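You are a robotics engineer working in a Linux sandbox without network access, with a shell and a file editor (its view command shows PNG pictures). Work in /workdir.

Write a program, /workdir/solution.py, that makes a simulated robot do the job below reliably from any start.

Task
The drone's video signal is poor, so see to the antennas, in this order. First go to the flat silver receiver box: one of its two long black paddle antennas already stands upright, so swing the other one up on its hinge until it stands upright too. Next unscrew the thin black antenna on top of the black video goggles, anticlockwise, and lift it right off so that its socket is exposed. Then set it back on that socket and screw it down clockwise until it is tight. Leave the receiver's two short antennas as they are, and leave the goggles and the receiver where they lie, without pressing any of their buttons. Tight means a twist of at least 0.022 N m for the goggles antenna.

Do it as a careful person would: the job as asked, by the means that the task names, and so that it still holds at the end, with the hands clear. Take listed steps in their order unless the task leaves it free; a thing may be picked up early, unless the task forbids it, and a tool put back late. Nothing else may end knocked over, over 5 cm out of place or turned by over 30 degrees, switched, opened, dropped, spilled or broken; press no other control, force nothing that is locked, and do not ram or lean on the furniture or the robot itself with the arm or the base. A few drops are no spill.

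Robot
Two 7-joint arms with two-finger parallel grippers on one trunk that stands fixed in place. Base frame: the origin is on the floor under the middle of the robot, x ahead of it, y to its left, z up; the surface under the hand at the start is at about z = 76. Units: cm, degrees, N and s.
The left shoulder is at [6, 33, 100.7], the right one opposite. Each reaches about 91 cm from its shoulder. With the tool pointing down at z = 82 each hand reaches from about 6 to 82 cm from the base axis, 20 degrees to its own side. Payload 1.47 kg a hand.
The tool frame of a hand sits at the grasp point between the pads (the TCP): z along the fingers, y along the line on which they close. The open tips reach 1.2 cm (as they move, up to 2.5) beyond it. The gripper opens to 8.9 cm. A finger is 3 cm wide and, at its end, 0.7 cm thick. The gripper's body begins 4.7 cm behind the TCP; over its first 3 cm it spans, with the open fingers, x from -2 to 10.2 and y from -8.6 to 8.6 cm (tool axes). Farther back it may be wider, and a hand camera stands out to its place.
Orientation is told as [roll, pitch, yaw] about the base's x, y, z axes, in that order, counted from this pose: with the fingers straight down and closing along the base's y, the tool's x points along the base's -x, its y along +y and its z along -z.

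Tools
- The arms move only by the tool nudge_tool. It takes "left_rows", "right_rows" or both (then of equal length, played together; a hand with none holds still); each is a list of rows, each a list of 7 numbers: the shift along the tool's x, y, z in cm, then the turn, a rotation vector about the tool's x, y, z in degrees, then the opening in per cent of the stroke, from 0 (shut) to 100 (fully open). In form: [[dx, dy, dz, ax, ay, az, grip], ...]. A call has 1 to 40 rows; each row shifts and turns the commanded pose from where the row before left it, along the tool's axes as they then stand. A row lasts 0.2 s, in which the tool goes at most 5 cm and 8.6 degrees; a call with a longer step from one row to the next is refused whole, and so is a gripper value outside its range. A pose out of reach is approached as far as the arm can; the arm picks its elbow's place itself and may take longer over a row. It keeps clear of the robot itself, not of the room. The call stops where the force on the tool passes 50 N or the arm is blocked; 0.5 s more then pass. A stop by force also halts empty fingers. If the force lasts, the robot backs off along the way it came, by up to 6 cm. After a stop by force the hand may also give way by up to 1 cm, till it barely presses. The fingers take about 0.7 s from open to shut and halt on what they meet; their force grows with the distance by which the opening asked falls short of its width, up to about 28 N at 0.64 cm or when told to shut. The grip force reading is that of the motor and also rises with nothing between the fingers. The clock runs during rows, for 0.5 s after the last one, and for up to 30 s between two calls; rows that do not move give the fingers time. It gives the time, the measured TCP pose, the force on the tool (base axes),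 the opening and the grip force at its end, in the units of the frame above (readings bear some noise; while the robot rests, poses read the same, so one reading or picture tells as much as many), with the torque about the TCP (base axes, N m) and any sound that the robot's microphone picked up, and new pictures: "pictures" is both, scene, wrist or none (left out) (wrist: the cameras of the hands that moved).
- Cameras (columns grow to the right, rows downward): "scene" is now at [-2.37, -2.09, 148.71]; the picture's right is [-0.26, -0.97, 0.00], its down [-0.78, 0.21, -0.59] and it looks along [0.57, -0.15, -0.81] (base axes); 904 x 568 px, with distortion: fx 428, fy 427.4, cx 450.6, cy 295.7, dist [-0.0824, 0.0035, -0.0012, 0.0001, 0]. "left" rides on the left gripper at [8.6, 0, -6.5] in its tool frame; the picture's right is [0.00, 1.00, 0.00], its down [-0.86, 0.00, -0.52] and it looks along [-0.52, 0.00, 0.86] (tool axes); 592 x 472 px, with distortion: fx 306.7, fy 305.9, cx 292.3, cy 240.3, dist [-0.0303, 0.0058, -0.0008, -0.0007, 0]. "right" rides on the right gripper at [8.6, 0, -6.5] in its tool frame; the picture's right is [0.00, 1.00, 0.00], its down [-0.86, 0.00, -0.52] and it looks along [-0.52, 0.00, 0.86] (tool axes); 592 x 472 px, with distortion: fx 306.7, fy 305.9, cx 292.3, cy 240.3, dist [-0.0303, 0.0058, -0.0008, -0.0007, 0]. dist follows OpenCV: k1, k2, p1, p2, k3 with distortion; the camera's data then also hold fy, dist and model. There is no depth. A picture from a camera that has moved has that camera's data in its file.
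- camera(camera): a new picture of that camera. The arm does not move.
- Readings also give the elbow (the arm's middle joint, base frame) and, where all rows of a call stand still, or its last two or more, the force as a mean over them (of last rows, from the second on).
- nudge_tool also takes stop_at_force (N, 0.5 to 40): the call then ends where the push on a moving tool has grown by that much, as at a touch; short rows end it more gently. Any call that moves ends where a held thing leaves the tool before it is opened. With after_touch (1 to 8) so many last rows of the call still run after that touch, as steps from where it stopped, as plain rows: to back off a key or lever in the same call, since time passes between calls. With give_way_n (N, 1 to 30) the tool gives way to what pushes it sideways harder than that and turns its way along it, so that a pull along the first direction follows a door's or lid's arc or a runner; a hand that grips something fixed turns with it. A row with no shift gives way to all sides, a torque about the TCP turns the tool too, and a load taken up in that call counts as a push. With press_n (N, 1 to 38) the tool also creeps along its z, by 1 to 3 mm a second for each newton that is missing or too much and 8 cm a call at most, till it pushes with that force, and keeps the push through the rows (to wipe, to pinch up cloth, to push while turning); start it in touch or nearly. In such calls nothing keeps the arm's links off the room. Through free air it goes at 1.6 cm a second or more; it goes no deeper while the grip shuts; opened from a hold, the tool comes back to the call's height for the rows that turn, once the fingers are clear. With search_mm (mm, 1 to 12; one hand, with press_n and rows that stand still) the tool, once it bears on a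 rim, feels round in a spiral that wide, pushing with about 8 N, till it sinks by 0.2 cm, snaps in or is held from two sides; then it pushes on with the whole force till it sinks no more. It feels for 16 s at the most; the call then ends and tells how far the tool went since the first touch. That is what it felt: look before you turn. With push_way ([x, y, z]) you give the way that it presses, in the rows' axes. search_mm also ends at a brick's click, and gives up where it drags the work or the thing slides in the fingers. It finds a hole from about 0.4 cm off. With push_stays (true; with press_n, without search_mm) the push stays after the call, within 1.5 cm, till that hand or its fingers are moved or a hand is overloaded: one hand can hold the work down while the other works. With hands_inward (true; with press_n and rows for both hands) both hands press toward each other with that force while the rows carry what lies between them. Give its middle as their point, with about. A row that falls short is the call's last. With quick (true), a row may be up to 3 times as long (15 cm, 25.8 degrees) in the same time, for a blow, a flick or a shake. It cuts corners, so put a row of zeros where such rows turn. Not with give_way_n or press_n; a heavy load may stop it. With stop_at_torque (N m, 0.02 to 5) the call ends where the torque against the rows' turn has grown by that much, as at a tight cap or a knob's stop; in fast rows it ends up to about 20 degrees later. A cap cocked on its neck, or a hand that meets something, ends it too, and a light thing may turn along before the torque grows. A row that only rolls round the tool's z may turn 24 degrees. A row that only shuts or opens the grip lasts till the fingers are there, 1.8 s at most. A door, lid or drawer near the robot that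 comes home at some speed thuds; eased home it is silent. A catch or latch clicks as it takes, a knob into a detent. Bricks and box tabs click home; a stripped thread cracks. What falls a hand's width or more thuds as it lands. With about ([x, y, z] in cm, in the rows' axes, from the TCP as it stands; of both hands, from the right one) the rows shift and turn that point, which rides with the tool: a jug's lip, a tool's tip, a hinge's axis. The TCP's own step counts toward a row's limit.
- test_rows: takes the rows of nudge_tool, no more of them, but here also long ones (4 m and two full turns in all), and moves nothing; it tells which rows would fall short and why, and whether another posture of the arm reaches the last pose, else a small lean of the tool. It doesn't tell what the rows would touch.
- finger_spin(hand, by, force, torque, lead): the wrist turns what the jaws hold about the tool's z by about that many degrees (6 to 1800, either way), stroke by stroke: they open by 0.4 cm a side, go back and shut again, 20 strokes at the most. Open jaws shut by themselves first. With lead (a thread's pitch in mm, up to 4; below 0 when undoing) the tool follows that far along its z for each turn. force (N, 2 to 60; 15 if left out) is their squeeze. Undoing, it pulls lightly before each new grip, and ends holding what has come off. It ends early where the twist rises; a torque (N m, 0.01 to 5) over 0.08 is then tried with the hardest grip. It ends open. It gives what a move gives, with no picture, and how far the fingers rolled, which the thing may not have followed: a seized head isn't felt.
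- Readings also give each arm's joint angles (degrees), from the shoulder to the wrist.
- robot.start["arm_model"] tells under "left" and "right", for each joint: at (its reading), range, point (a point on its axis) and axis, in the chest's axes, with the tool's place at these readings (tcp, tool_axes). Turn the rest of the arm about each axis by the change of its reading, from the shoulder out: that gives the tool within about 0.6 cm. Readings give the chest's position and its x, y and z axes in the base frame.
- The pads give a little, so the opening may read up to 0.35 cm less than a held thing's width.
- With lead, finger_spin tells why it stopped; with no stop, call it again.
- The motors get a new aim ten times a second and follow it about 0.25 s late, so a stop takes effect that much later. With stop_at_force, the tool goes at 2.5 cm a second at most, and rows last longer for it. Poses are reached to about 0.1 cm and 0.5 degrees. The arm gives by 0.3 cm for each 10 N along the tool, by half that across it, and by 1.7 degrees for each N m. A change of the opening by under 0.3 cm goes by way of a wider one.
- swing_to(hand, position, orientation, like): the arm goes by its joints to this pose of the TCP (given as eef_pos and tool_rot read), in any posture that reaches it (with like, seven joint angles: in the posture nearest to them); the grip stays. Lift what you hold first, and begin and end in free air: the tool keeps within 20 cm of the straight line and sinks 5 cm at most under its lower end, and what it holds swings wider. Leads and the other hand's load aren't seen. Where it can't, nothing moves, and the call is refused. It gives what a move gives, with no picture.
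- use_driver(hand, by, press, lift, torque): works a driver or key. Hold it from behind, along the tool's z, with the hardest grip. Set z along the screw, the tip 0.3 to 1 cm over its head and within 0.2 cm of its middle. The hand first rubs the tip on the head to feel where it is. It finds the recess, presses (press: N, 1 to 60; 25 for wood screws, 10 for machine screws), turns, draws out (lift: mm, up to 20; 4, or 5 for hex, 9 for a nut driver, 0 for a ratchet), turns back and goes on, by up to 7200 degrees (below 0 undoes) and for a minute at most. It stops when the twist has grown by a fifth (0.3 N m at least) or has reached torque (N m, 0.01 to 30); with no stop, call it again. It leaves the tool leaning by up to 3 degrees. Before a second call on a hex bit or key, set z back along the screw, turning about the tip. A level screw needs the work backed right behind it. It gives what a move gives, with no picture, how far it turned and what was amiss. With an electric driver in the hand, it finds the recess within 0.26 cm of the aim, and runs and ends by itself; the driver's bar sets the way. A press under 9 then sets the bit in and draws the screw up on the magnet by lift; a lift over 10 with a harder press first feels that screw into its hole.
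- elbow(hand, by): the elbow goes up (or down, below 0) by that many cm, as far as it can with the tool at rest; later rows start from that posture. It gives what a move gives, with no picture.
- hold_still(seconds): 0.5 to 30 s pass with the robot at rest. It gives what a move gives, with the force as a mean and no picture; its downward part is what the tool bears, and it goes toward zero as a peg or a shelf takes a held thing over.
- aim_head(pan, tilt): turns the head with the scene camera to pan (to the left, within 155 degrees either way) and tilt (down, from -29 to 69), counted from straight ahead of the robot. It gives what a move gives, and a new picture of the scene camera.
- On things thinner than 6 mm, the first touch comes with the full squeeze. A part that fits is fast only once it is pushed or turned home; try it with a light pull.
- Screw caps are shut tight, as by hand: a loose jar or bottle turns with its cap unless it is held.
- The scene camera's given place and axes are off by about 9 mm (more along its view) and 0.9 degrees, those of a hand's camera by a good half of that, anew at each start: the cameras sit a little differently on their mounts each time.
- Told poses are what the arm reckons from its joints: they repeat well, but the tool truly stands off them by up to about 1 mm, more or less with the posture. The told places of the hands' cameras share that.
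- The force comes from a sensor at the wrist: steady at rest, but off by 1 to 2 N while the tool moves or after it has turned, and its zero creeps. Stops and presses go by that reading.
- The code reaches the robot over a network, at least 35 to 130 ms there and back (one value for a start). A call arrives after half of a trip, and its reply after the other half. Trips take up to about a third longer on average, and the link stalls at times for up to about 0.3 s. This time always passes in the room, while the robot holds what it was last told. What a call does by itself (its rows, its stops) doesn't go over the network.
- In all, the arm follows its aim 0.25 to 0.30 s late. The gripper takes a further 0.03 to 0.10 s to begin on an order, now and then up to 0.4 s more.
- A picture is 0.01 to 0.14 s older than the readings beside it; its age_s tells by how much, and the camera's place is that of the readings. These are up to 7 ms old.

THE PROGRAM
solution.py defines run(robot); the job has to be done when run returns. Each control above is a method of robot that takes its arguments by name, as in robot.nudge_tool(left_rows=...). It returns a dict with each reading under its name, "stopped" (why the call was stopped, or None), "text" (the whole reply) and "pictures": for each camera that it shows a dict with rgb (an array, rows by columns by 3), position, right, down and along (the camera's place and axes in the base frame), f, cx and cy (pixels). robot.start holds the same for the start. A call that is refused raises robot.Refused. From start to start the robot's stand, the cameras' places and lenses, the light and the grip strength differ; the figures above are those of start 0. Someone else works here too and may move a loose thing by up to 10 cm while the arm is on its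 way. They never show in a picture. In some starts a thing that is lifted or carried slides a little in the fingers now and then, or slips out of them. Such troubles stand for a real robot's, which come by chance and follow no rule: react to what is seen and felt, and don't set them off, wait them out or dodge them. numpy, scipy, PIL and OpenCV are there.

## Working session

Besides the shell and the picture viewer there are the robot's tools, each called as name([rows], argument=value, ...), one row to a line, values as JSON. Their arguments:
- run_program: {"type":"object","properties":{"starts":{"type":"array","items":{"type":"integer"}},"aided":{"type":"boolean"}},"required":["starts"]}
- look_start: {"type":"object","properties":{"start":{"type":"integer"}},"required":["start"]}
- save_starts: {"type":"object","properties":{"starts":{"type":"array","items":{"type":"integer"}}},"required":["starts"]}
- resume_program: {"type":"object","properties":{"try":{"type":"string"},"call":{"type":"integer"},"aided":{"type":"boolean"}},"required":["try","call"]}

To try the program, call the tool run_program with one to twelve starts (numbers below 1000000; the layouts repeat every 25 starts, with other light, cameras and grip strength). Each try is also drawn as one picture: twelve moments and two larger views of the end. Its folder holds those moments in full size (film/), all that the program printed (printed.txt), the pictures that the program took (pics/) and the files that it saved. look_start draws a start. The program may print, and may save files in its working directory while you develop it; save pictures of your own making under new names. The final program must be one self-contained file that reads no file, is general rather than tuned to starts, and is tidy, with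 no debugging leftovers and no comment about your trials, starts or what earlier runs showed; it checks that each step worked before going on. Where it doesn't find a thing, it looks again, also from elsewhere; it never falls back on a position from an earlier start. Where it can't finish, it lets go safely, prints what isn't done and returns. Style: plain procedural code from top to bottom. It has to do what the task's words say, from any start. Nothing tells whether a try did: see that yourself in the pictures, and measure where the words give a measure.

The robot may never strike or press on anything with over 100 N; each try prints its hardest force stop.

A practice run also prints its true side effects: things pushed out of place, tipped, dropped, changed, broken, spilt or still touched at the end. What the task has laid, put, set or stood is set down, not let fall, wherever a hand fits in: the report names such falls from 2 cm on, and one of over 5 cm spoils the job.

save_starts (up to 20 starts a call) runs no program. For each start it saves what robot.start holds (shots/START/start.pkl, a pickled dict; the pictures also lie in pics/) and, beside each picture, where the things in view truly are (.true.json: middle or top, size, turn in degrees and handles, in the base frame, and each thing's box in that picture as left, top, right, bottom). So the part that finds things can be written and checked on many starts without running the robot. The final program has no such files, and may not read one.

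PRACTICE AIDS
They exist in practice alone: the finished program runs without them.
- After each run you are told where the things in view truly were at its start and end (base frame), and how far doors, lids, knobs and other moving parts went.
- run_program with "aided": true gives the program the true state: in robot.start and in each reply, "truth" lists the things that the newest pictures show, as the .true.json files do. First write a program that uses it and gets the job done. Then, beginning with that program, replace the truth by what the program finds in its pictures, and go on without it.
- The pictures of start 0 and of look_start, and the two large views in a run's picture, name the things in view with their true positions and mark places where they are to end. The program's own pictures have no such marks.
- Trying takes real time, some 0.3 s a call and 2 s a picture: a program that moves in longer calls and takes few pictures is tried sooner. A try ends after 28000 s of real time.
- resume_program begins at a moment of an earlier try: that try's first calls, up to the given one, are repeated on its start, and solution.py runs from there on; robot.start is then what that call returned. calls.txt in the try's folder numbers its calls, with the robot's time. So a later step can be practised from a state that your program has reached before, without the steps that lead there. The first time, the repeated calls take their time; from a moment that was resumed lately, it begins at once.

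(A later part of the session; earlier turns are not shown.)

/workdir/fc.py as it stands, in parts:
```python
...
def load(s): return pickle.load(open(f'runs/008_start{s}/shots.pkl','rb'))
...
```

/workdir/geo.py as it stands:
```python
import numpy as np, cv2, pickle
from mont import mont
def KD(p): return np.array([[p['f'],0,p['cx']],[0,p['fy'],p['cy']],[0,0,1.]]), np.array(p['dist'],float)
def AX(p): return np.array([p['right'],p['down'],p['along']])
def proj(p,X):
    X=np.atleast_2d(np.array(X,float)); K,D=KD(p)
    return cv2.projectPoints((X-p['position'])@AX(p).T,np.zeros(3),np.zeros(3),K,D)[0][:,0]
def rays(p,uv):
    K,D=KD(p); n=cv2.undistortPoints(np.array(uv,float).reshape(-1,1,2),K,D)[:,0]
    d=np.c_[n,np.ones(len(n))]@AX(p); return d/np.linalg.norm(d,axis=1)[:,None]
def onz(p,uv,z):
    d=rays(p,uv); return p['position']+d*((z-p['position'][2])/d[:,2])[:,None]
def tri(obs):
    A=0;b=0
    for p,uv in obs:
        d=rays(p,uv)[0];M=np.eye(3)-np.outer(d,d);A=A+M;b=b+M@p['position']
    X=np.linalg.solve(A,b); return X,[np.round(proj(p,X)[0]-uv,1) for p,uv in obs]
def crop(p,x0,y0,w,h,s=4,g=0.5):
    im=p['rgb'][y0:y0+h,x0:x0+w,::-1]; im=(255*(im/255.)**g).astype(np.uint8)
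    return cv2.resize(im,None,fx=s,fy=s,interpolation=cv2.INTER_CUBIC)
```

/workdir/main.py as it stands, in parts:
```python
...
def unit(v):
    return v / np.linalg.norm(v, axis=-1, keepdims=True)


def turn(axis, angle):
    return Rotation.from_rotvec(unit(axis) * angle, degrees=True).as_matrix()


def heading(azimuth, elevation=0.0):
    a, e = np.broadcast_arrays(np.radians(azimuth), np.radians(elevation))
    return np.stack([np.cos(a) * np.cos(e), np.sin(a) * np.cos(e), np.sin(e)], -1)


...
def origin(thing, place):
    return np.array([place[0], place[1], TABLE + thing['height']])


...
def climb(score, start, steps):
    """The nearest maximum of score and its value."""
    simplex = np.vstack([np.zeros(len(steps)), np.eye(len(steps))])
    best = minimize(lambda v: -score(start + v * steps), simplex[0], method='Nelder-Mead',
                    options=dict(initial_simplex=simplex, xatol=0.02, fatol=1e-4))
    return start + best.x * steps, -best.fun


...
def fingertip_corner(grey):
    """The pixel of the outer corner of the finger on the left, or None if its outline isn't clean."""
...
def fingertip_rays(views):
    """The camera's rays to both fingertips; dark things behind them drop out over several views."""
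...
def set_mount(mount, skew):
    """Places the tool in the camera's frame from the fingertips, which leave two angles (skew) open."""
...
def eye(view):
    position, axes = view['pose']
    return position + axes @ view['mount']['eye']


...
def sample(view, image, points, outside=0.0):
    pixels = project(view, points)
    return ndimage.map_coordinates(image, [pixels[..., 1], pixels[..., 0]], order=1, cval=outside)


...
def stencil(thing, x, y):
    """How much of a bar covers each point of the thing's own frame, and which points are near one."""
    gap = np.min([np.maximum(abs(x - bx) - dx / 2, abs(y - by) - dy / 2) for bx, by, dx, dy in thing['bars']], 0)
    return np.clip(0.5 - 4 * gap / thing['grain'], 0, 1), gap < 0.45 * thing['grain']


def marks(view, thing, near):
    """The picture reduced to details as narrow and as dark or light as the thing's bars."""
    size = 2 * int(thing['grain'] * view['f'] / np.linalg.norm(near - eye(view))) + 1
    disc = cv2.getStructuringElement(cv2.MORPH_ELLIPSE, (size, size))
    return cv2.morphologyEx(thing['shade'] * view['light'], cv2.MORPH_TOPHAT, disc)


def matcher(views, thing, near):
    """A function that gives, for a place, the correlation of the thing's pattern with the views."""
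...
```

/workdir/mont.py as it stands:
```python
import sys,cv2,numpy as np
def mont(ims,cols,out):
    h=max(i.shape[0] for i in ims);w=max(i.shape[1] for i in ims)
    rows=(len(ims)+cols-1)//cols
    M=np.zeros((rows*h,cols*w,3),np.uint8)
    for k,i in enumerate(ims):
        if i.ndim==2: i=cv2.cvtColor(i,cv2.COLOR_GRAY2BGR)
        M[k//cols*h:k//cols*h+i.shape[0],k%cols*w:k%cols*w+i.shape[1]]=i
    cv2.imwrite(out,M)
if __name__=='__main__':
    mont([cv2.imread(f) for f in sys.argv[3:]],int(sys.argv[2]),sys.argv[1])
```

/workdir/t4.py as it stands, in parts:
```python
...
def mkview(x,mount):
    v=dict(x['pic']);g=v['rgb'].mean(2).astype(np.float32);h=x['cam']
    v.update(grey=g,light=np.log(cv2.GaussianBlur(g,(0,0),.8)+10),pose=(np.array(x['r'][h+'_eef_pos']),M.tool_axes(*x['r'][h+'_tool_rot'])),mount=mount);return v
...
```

```bash
cd /workdir && cat e4.py | head -40; grep -v '^\.\.' runs/005_start0/printed.txt | head -32 | cut -c1-200; python3 -c "
from geo import *
S=pickle.load(open('runs/005_start0/shots.pkl','rb'))
mont([crop(x['pic'],190,200,200,170,3,.5) for x in S[:6]],3,'v/a.png')
"
```

```text
def run(robot):
    note(robot.start)
    t = truth(robot, 'first receiver paddle antenna')
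    pv = np.array(t['pivot']); a = unit(t['axis']); dh = np.cross(UP, a)
    A = np.array(truth(robot, 'goggles antenna')['centre']) + [-0.5, -0.2, 0]
    go(robot, 'right', [([42, -33, 108], rpy(0, 0, -60))], 100)
    note(robot.swing_to(hand='right', position=[42, -33, 108], orientation=[0, 0, -90], like=[0, -20, 0, 120, 0, 75, -90])); print(S['r']['right_joint angles'])
    h = 'left'
    N = ['first receiver paddle', 'video receiver']
    def hook(ang, gap=0):
        face = np.interp(ang, [14, 90], [50, 90]); lean = 30
        R = turn(a, face - 90) @ frame(-UP + a * np.tan(np.radians(lean)), dh)
        tip = pv + turn(a, ang) @ dh * 13.15
        return tip + R[:, 1] * (1.2 + gap) - R[:, 2] * 1.0, R
    p, R = hook(13.7)
    go(robot, h, [([50, 40, 104], rpy(0, 0, -20)), (p + dh * 3 + UP * 6, R)], 0, still=2); show(h); print(S['r']['left_joint angles'])
    go(robot, h, [(p + dh * 2 - UP * .2, R), (p + dh * .5 - UP * .2, R)], 0, step=1, stop_at_force=4); show(h); snap(robot, h); print(S['r']['left_joint angles'])
    for a0, a1 in ((14, 32), (32, 62), (62, 86), (86, 92)):
        go(robot, h, [hook(k) for k in np.arange(a0, a1 + 1, 3)], 0, step=1, still=3); show(h)
        snap(robot, h); tr(robot, SH[-1], N)
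    p, R = hook(90, 2)
    go(robot, h, [(p, R), (p - a * 12 + UP * 4, rpy(0, 0, -20))], 0, still=3); show(h)
    snap(robot, h); tr(robot, SH[-1], N)
    go(robot, h, [([45, 10, 100], rpy(0, 0, -60)), (A + [-8, 17, 4], rpy(0, -35, -60))], 100); show(h)
    h = 'right'
    N = ['goggles antenna', 'video goggles']
    def at(z, yaw): return np.array([A[0], A[1], z]), rpy(0, 0, yaw)
    go(robot, h, [([50, -27, 104], rpy(0, 0, -100)), at(98, -159)], pct(3), still=2); show(h)
    z = 87.9
    go(robot, h, [at(z, -159)], pct(3), step=1, stop_at_force=4); show(h); snap(robot, 'left'); print(S['r']['right_joint angles'])
    y0 = -159
    for k in range(14):
        go(robot, h, [], pct(0.4), still=3)
        z += 0.07 * (-90 - y0) / 360
        go(robot, h, [at(z, (y0 - 90) / 2), at(z, -90)], pct(0.4), turn=15 if 0 else 8, still=4); show(h, 'turned %d' % k); f0 = S['r']['right_ft_force'][2]
        go(robot, h, [at(z + .3, -90)], pct(0.4), still=4); show(h, 'pull'); f1 = S['r']['right_ft_force'][2]
        snap(robot, h); tr(robot, SH[-1], N)
        t = {x['name']: x for x in SH[-1]['truth']}
        if t['goggles antenna']['foot_top_z'][0] - t['goggles search button']['centre'][2] > 0.65 if 'goggles search button' in t else f1 - f0 > -0.4: break
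        go(robot, h, [at(z, -90)], pct(0.4))
[0.7, -22.8, -0.6, 120.7, -0.3, 82.2, -89.7]
 t 10.2 p [71.86, 36.54, 86.05] r [-44.3, -22.6, 0.1] F [0.8, -1.0, -0.7] M [0.02, 0.06, -0.04] w 0.0 g 23.1 j7 127.5 stop None ["left joints allow a turn about the tool's z of: [350.0, -50.0]"]
[-28.9, 43.5, 17.0, 84.6, 45.0, 57.8, 127.5]
 t 14.0 p [71.02, 33.97, 79.92] r [-43.9, -22.6, -0.1] F [-0.2, 0.1, -0.3] M [-0.05, -0.03, 0.02] w 0.0 g 22.1 j7 122.6 stop None ["left joints allow a turn about the tool's z of: [350.0, -60.0]"]
[-28.4, 47.4, 19.6, 89.1, 46.6, 49.8, 122.6]
 t 16.8 p [70.22, 32.21, 84.25] r [-34.3, -25.3, -4.1] F [0.0, 1.1, 0.1] M [-0.04, -0.05, 0.02] w 0.0 g 23.2 j7 124.7 stop None ["left joints allow a turn about the tool's z of: [360.0, -50.0]"]
   T {'name': 'first receiver paddle antenna', 'centre': [68.3, 25.4, 80.2], 'axis': [0.94, -0.35, 0.0], 'pivot': [66.3, 19.9, 77.1], 'now': 27.9}
 t 20.4 p [68.4, 27.35, 89.25] r [-16.7, -28.9, -12.4] F [-0.3, 0.6, 0.3] M [-0.05, -0.03, -0.01] w 0.0 g 23.1 j7 133.7 stop None ["left joints allow a turn about the tool's z of: [360.0, -50.0]"]
   T {'name': 'first receiver paddle antenna', 'centre': [67.7, 22.8, 82.8], 'axis': [0.93, -0.37, 0.0], 'pivot': [66.4, 19.6, 77.1], 'now': 59.0}
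 t 23.5 p [66.68, 22.25, 91.02] r [-2.8, -30.1, -18.8] F [0.0, 0.4, 0.4] M [-0.03, 0.02, -0.02] w 0.0 g 22.2 j7 153.0 stop None ["left joints allow a turn about the tool's z of: [360.0, -30.0]"]
   T {'name': 'first receiver paddle antenna', 'centre': [66.7, 20.3, 83.7], 'axis': [0.93, -0.38, 0.0], 'pivot': [66.4, 19.6, 77.1], 'now': 83.5}
   T {'name': 'video receiver', 'centre': [60.9, 15.2, 77.0], 'size': [10.1, 13.1, 2.0], 'yaw': -68.0, 'tilt': 0, 'foot_top_z': [76.0, 78.0]}
 t 25.5 p [66.09, 21.02, 91.11] r [0.0, -29.9, -20.2] F [-0.5, 0.7, 0.2] M [-0.08, -0.06, -0.04] w 0.0 g 22.4 j7 159.1 stop None ["left joints allow a turn about the tool's z of: [360.0, -50.0]"]
   T {'name': 'first receiver paddle antenna', 'centre': [66.4, 19.6, 83.7], 'axis': [0.93, -0.38, 0.0], 'pivot': [66.4, 19.6, 77.1], 'now': 89.7}
   T {'name': 'video receiver', 'centre': [60.9, 15.2, 77.0], 'size': [10.1, 13.1, 2.0], 'yaw': -68.0, 'tilt': 0, 'foot_top_z': [76.0, 78.0]}
 t 27.9 p [55.68, 27.47, 95.13] r [0.3, -0.1, -20.0] F [-0.2, 1.2, 0.0] M [-0.17, -0.05, 0.0] w 0.0 g 23.2 j7 166.4 stop None ["left joints allow a turn about the tool's z of: [340.0, -10.0]"]
   T {'name': 'first receiver paddle antenna', 'centre': [66.4, 19.6, 83.7], 'axis': [0.93, -0.38, 0.0], 'pivot': [66.4, 19.6, 77.1], 'now': 89.7}
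   T {'name': 'video receiver', 'centre': [60.9, 15.2, 77.0], 'size': [10.1, 13.1, 2.0], 'yaw': -68.0, 'tilt': 0, 'foot_top_z': [76.0, 78.0]}
 t 31.2 p [50.37, -9.85, 92.46] r [0.0, -34.8, -60.5] F [0.9, 0.0, -0.7] M [-0.05, 0.06, -0.06] w 8.87 g 0.1 j7 140.8 stop None ["left joints allow a turn about the tool's z of: [360.0, -40.0]"]
 t 34.5 p [58.6, -26.67, 98.07] r [0.3, 0.2, -158.7] F [-2.4, 1.4, 0.5] M [-0.3, -0.32, 0.13] w 2.96 g 0.0 j7 -13.6 stop None ["right joints allow a turn about the tool's z of: [190.0, -160.0]"]
 t 39.2 p [58.56, -26.8, 87.91] r [-0.4, 0.0, -159.2] F [-0.1, 0.1, 0.1] M [-0.01, -0.01, 0.0] w 2.96 g 0.2 j7 -13.4 stop None ["right joints allow a turn about the tool's z of: [200.0, -170.0]"]
[2.7, 16.7, 4.2, 110.7, -1.0, 52.6, -13.4]
turned 0 t 44.4 p [58.56, -26.83, 87.96] r [-0.1, -0.1, -89.7] F [0.3, -0.7, 2.7] M [0.09, 0.15, -0.03] w 1.09 g 17.5 j7 -80.2 stop None ["right joints allow a turn about the tool's z of: [290.0, -100
pull t 46.1 p [58.55, -26.82, 88.06] r [-0.1, -0.1, -90.2] F [0.4, -1.1, -3.0] M [0.13, 0.05, -0.04] w 1.09 g 18.0 j7 -79.8 stop None ["right joints allow a turn about the tool's z of: [290.0, -100.0]
   T {'name': 'video goggles', 'centre': [53.2, -32.3, 80.4], 'size': [18.4, 18.2, 9.0], 'yaw': -79.0, 'tilt': 1, 'foot_top_z': [75.7, 85.0]}
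   T {'name': 'goggles antenna', 'centre': [58.6, -26.3, 88.6], 'size': [1.2, 2.3, 7.9], 'yaw': -13.0, 'tilt': 0, 'foot_top_z': [84.7, 92.5]}
turned 1 t 62.3 p [58.56, -26.77, 87.94] r [-0.2, 0.2, -90.0] F [-1.7, -0.3, 2.8] M [0.09, 0.14, -0.04] w 1.09 g 27.9 j7 -80.1 stop None ["right joints allow a turn about the tool's z of: [290.0, -100
pull t 64.7 p [58.62, -26.8, 88.28] r [0.1, -0.2, -89.9] F [1.2, 1.6, 1.2] M [0.13, 0.04, -0.04] w 1.09 g 15.4 j7 -79.9 stop None ["right joints allow a turn about the tool's z of: [290.0, -100.0]"]
   T {'name': 'video goggles', 'centre': [53.2, -32.3, 80.3], 'size': [18.4, 18.2, 9.0], 'yaw': -79.0, 'tilt': 0, 'foot_top_z': [75.8, 84.8]}
   T {'name': 'goggles antenna', 'centre': [58.6, -27.4, 88.5], 'size': [1.2, 2.3, 7.9], 'yaw': 166.0, 'tilt': 0, 'foot_top_z': [84.6, 92.4]}
turned 2 t 81.4 p [58.53, -26.8, 87.92] r [-1.6, 0.0, -90.0] F [0.3, -0.6, 2.9] M [0.2, 0.58, -0.04] w 1.24 g 18.4 j7 -80.1 stop None ["right joints allow a turn about the tool's z of: [290.0, -100.0]
pull t 83.0 p [58.48, -26.83, 88.18] r [-0.2, 0.2, -89.9] F [-1.3, -0.6, -0.4] M [0.16, 0.61, -0.03] w 1.24 g 18.2 j7 -80.4 stop None ["right joints allow a turn about the tool's z of: [260.0, -100.0]
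```

View /workdir/v/a.png

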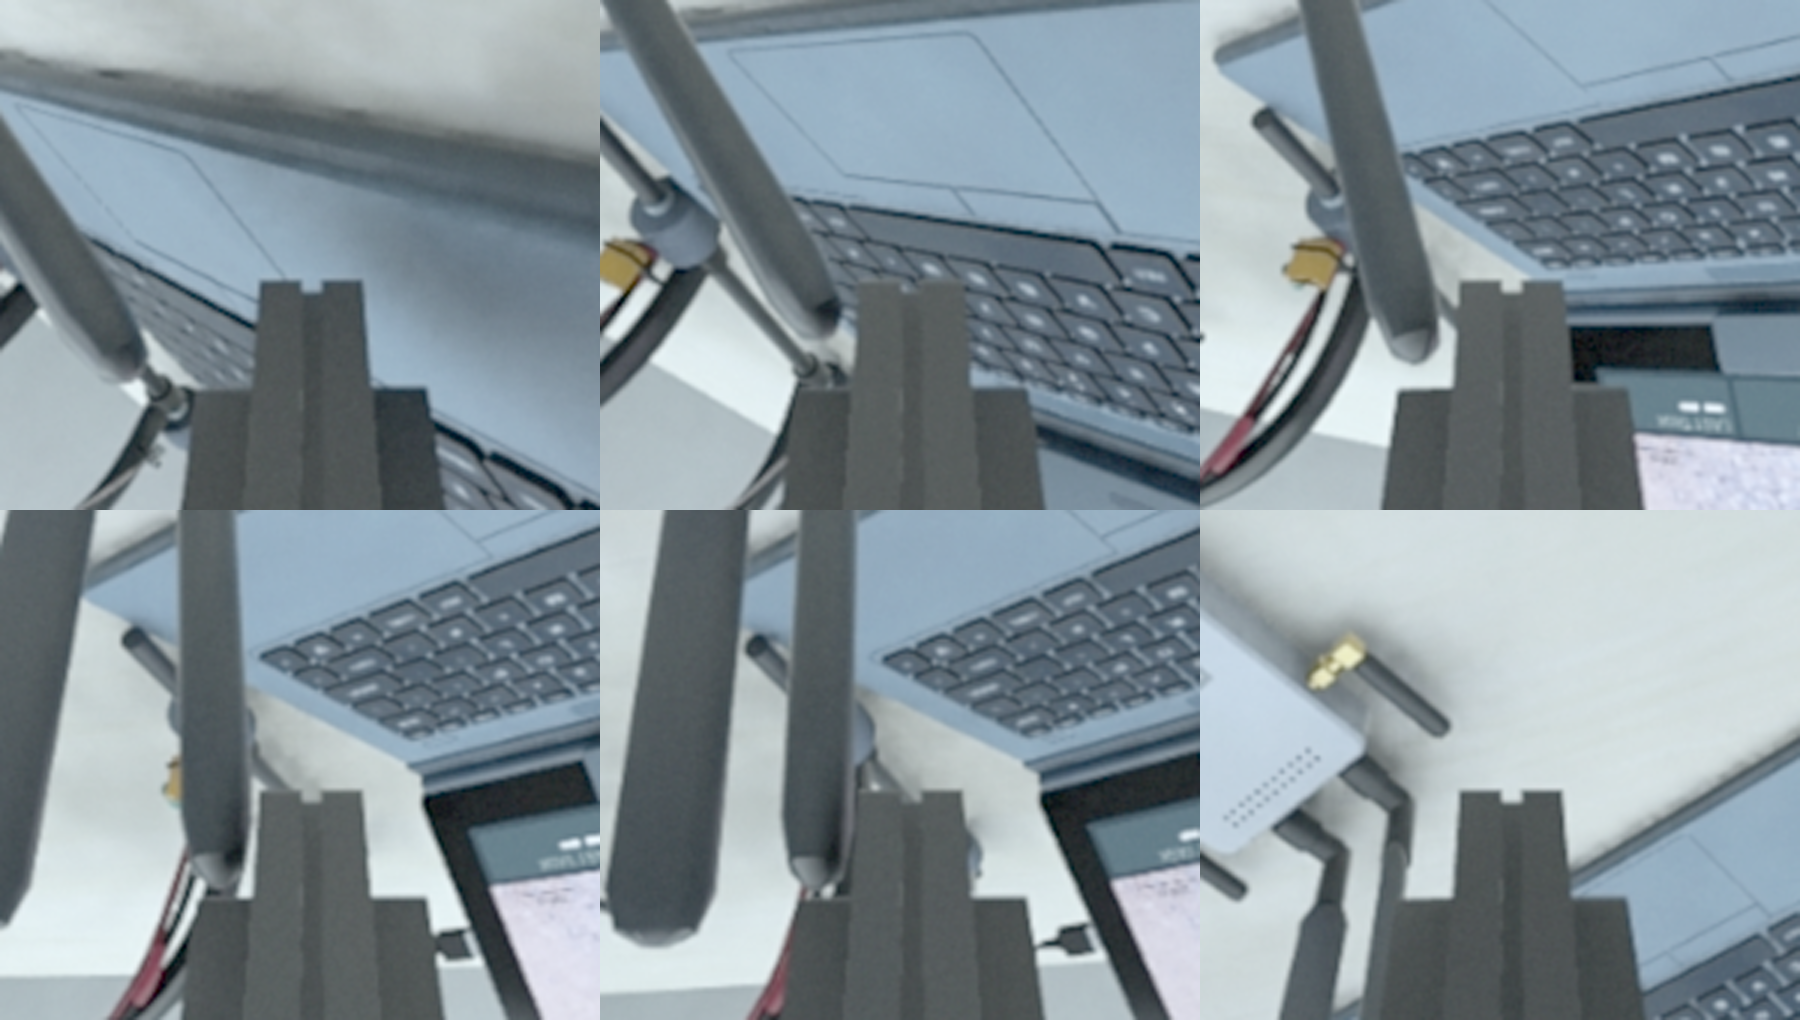

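```bash
cd /workdir && cat > t5.py <<'E'
from t4 import *
def ray(v,uv):
    K=np.array([[v['f'],0,v['cx']],[0,v['fy'],v['cy']],[0,0,1]])
    d=np.r_[cv2.undistortPoints(np.array([[uv]],float),K,np.array(v['dist'],float))[0,0],1]
    return M.unit(d@v['mount']['axes'])
if __name__=='__main__':
    m={};S=pickle.load(open('runs/002_start0/shots.pkl','rb'))
    m['rays']=M.fingertip_rays([dict(x['pic'],grey=x['pic']['rgb'].mean(2)) for x in S[6:10]]+[dict(grey=cv2.imread('runs/005_start0/pics/000_left.png').mean(2))]);M.set_mount(m,(0,0));print(m['eye'])
    S=pickle.load(open('runs/005_start0/shots.pkl','rb'))
    a=M.unit(np.array([.94,-.35,0]));dh=np.cross(M.UP,a)
    f=lambda u,v:(190+(u%600-1)/3,200+(v%510-1)/3)
    for i,uv,pv in ((0,(135,372),(66.3,20.1,77.1)),(1,(830,333),(66.3,19.9,77.1)),(2,(1415,362),(66.4,19.6,77.1)),(4,(812,880),(66.4,19.6,77.1))):
        v=mkview(S[i],m);p,R=v['pose'];d=R@ray(v,f(*uv));e=M.eye(v);X=e+d*((pv-e)@a)/(d@a)
        print(i,np.linalg.norm(X-pv),np.degrees(np.arctan2((X-pv)[2],(X-pv)@dh)),(X-p)@R)
    for uv in ((261,281),(363,281),(190,390),(428,390),(181,508),(441,508)):
        d=ray(v,f(*uv));print(m['eye']+d*(1.47-m['eye'][0])/d[0])
E
python3 t5.py
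```

```text
Traceback (most recent call last):
  File "/workdir/t5.py", line 8, in <module>
    m['rays']=M.fingertip_rays([dict(x['pic'],grey=x['pic']['rgb'].mean(2)) for x in S[6:10]]+[dict(grey=cv2.imread('runs/005_start0/pics/000_left.png').mean(2))]);M.set_mount(m,(0,0));print(m['eye'])
                                                                                                                                                                    ~~~~~~~~~~~^^^^^^^^^
  File "/workdir/main.py", line 194, in set_mount
    left, right = mount['rays']
    ^^^^^^^^^^^
TypeError: cannot unpack non-iterable NoneType object
```

```bash
cd /workdir && sed -i "s#\[dict(grey=cv2.imread('runs/005_start0/pics/000_left.png').mean(2))\]#[dict(grey=x['pic']['rgb'].mean(2)) for x in pickle.load(open('runs/005_start0/shots.pkl','rb'))[6:7]]+[dict(grey=cv2.imread('runs/005_start0/pics/000_left.png').mean(2))]#; s#for x in S\[6:10\]\]#for x in S[6:10] if x['r']['left_width']>8.8]#" t5.py && python3 t5.py
```

```text
Traceback (most recent call last):
  File "/workdir/t5.py", line 8, in <module>
    m['rays']=M.fingertip_rays([dict(x['pic'],grey=x['pic']['rgb'].mean(2)) for x in S[6:10] if x['r']['left_width']>8.8]+[dict(grey=x['pic']['rgb'].mean(2)) for x in pickle.load(open('runs/005_start0/shots.pkl','rb'))[6:7]]+[dict(grey=cv2.imread('runs/005_start0/pics/000_left.png').mean(2))]);M.set_mount(m,(0,0));print(m['eye'])
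                                                                                                                                                                                                                                                                                                       ~~~~~~~~~~~^^^^^^^^^
  File "/workdir/main.py", line 194, in set_mount
    left, right = mount['rays']
    ^^^^^^^^^^^
TypeError: cannot unpack non-iterable NoneType object
```

```bash
cd /workdir && python3 -c "
from t4 import *
from mont import mont
S=pickle.load(open('runs/002_start0/shots.pkl','rb'))
print([(x['cam'],x['r']['left_width']) for x in S])
G=[x['pic']['rgb'].mean(2) for x in S[6:10]]+[cv2.imread('runs/005_start0/pics/000_left.png').mean(2)]
G.append(np.max(G,0))
for g in G: print(M.fingertip_corner(g),M.fingertip_corner(g[:,::-1]))
mont([cv2.resize(g[260:400].astype(np.uint8),None,fx=1.5,fy=1.5) for g in G],2,'v/a.png')
"
```

```text
[('right', 8.87), ('right', 8.87), ('right', 8.87), ('right', 8.87), ('right', 8.87), ('right', 8.87), ('left', 8.87), ('left', 8.87), ('left', 8.87), ('left', 8.87), ('scene', 8.87)]
(np.float64(131.8476003238494), np.float64(318.73343140881985)) None
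(np.float64(131.89160312106165), np.float64(318.93283264771344)) None
None None
(np.float64(131.73660539258208), np.float64(318.73688618359137)) None
None (np.float64(134.31481871720533), np.float64(316.1777723905337))
(np.float64(131.7412409910777), np.float64(318.80805183883706)) None
```

View /workdir/v/a.png

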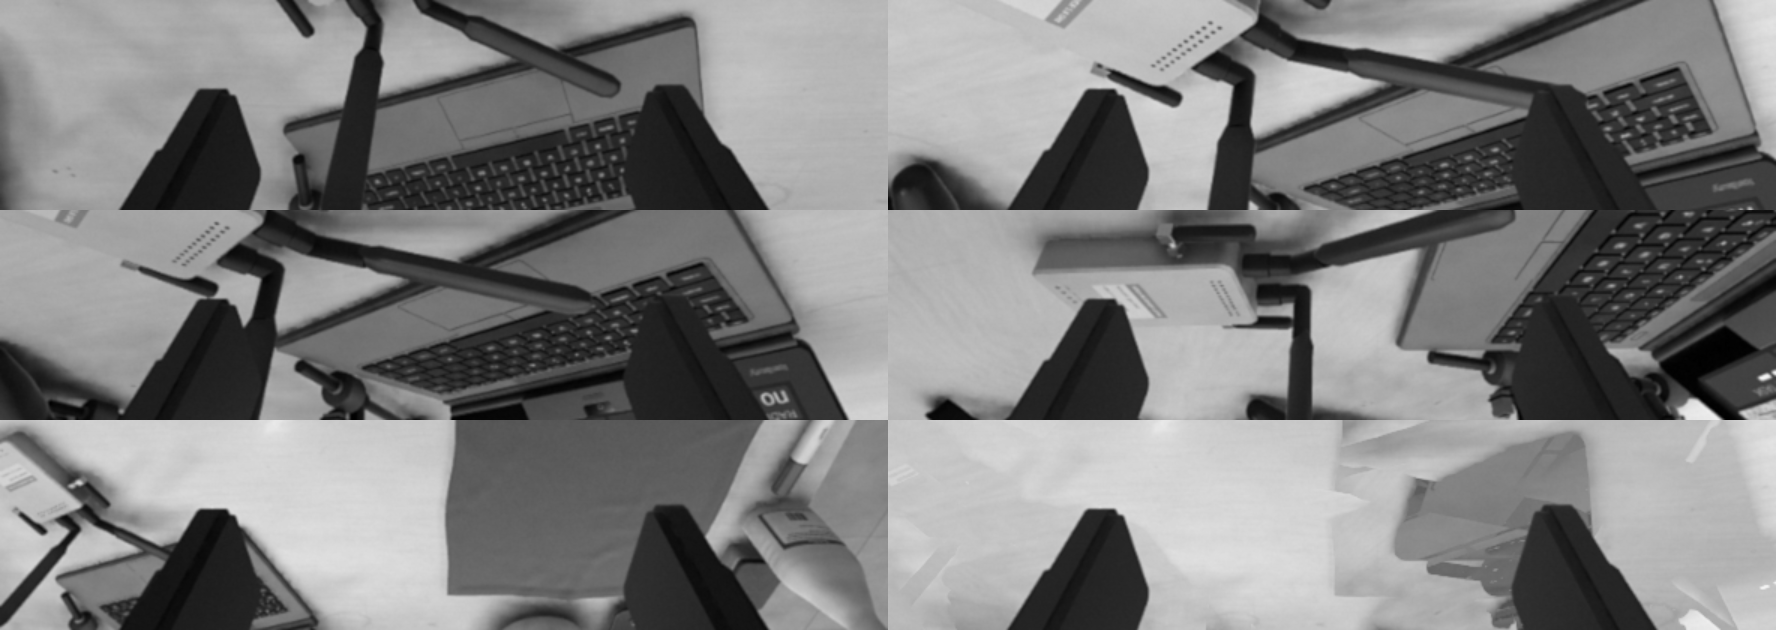

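```bash
cd /workdir && sed -i "s#^    m={};#    it=iter([(131.8,318.8),(134.3,316.2)]);M.fingertip_corner=lambda g:next(it);m={};#" t5.py && python3 t5.py
```

```text
[ 8.54 -0.05 -5.92]
0 12.247920877847902 13.267870784705314 [ 0.52 -2.09  1.72]
1 12.284258149039275 27.706328519676276 [ 0.59 -1.01  2.28]
2 12.282645106872788 59.15159442367716 [ 0.26 -1.2   2.13]
4 12.148766337203131 90.01540165103201 [ 0.25 -1.23  2.  ]
[ 1.47 -0.61  2.21]
[1.47 0.57 2.2 ]
[ 1.47 -1.25  0.57]
[1.47 1.13 0.54]
[ 1.47 -1.19 -0.8 ]
[ 1.47  1.09 -0.82]
```

```bash
cd /workdir && cat > t6.py <<'E'
from t4 import *
from mont import mont
S=pickle.load(open('runs/009_start1/shots.pkl','rb'))
ims=[]
for pv,way in (((61.3,25.1,77.1),M.heading(69.6,13.7)),((62.7,22,77.1),M.UP)):
  for i in (4,5,6,7):
    v=mkview(S[i],S[i]['mount']);pv=np.array(pv)
    side=M.unit(np.cross(way,pv-M.eye(v)));u,t=np.mgrid[-1.5:1.5:.02,-1:15:.02]
    P=pv+t[...,None]*way+u[...,None]*side
    im=np.stack([M.sample(v,v['rgb'][...,c].astype(float),P) for c in (2,1,0)],-1);im=(255*(im/255)**.6).astype(np.uint8);im[::4,::50]=(0,0,255);im[25::50,::4]=(0,255,0);ims.append(im)
mont(ims,2,'v/a.png')
E
python3 t6.py
```

```text
(no output)
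```

View /workdir/v/a.png

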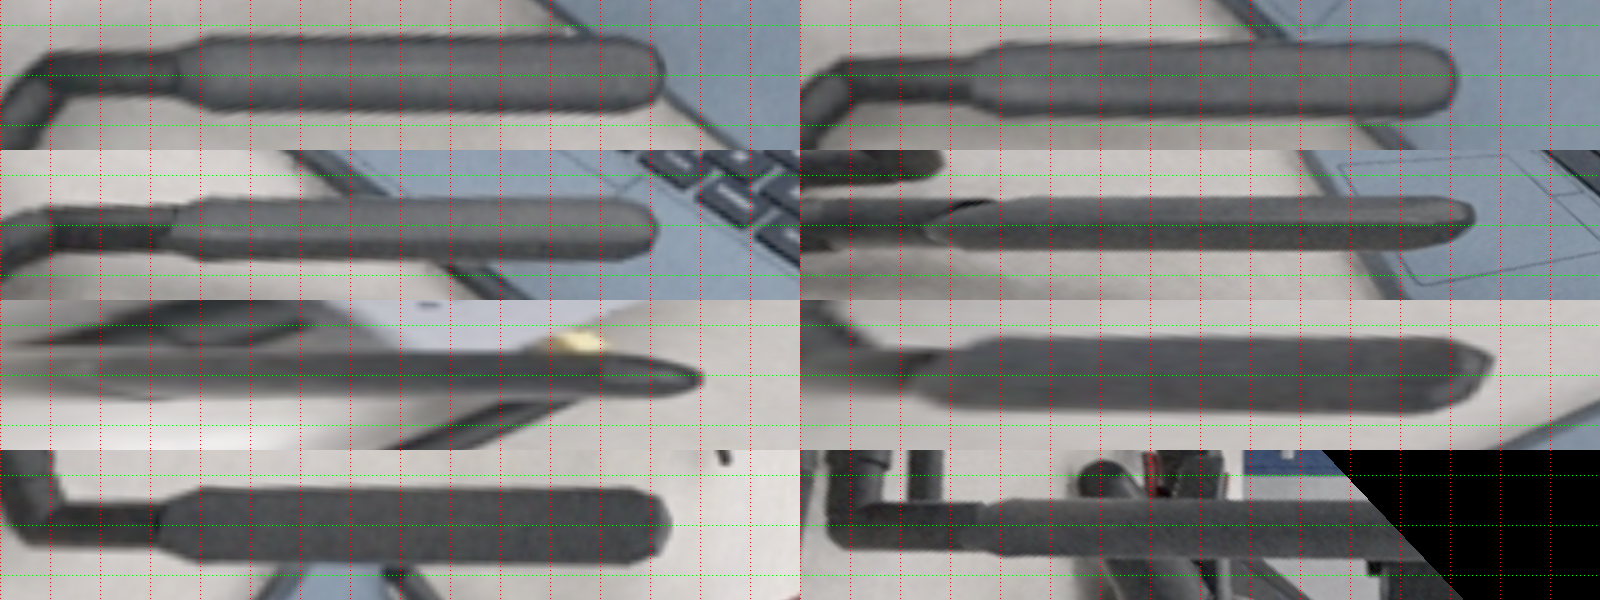

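```bash
cd /workdir && cat > t7.py <<'E'
from t4 import *
from mont import mont
S=pickle.load(open('runs/009_start1/shots.pkl','rb'))
W=[(mkview(S[i],S[i]['mount']),np.array([62,23.55,24.5])) for i in (3,4,5,6)]
for s,T in ((4,[62,23.55,24.5]),(5,[62,18.55,24.5])):
    S=pickle.load(open(f'runs/008_start{s}/shots.pkl','rb'));m={};V=[mkview(x,m) for x in S if x['cam']=='left' and x['tag']!='pre']
    m['rays']=M.fingertip_rays(V+[dict(grey=cv2.imread(f'runs/008_start{s}/pics/000_left.png').mean(2))]);M.set_mount(m,(0,0));W+=[(v,np.array(T)) for v in V[:3]]
th=M.RECEIVER;mk=M.marks
for band in (.45,.3):
 for lim in (9,0):
  for name,f in (('lin',lambda a:a),('sat',lambda a:np.minimum(a,.8)),('sq',lambda a:np.tanh(a*a*2))):
    def st(thing,x,y):
        gap=np.min([np.maximum(abs(x-bx)-dx/2,abs(y-by)-dy/2) for bx,by,dx,dy in thing['bars']],0)
        return np.clip(.5-4*gap/thing['grain'],0,1),(gap<band*thing['grain'])&(x<lim)
    M.stencil=st;M.marks=lambda *a:f(mk(*a))
    o=[M.climb(M.matcher([v],th,T),T,np.array([.2,.2,1])) for v,T in W]
    fl=[M.climb(M.matcher([v],th,T),T+[-5.6,-2.6,180],np.array([.2,.2,1]))[1] for v,T in W]
    print(band,lim,name,np.array([x[1] for x in o]),'false',round(max(fl),2),np.mean([x[0]-w[1] for x,w in zip(o,W)],0))
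ims=[]
M.marks=mk
for (w,T),(p,_) in zip(W,o):
    u,v=np.mgrid[-7:2:.04,-8:8:.04];P=np.stack([u,v,0*u],-1)@M.turn(M.UP,p[2]).T+M.origin(th,p)
    m=M.sample(w,M.marks(w,th,M.origin(th,p)),P);ink,near=M.stencil(th,u,v)
    ims.append(np.clip(np.stack([near*80,m*130,ink*150],-1),0,255).astype(np.uint8))
mont(ims,4,'v/a.png')
E
python3 t7.py
```

```text
0.45 9 lin [0.75 0.66 0.76 0.7  0.74 0.74 0.76 0.73 0.74 0.75] false 0.48 [0.05 0.09 1.34]
0.45 9 sat [0.71 0.64 0.73 0.68 0.74 0.71 0.73 0.72 0.72 0.72] false 0.44 [0.06 0.04 1.12]
0.45 9 sq [0.75 0.66 0.76 0.71 0.76 0.74 0.76 0.75 0.75 0.75] false 0.49 [0.06 0.05 1.28]
0.45 0 lin [0.83 0.69 0.84 0.77 0.84 0.83 0.81 0.81 0.83 0.8 ] false 0.48 [0.05 0.07 1.08]
0.45 0 sat [0.77 0.66 0.8  0.73 0.81 0.77 0.77 0.78 0.78 0.75] false 0.43 [0.06 0.02 0.95]
0.45 0 sq [0.82 0.69 0.83 0.77 0.84 0.81 0.81 0.82 0.82 0.79] false 0.5 [0.05 0.04 1.11]
0.3 9 lin [0.74 0.65 0.76 0.68 0.74 0.74 0.75 0.72 0.73 0.75] false 0.43 [0.05 0.08 1.4 ]
0.3 9 sat [0.72 0.64 0.73 0.68 0.73 0.71 0.73 0.72 0.73 0.73] false 0.38 [0.07 0.02 1.22]
0.3 9 sq [0.75 0.66 0.76 0.71 0.75 0.74 0.76 0.74 0.75 0.75] false 0.43 [0.06 0.04 1.34]
0.3 0 lin [0.81 0.67 0.82 0.74 0.82 0.81 0.79 0.79 0.81 0.79] false 0.43 [0.05 0.07 1.24]
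0.3 0 sat [0.76 0.65 0.79 0.73 0.79 0.76 0.76 0.77 0.78 0.75] false 0.37 [0.06 0.02 1.15]
0.3 0 sq [0.8  0.68 0.82 0.75 0.82 0.8  0.79 0.79 0.81 0.79] false 0.43 [0.06 0.03 1.26]
```

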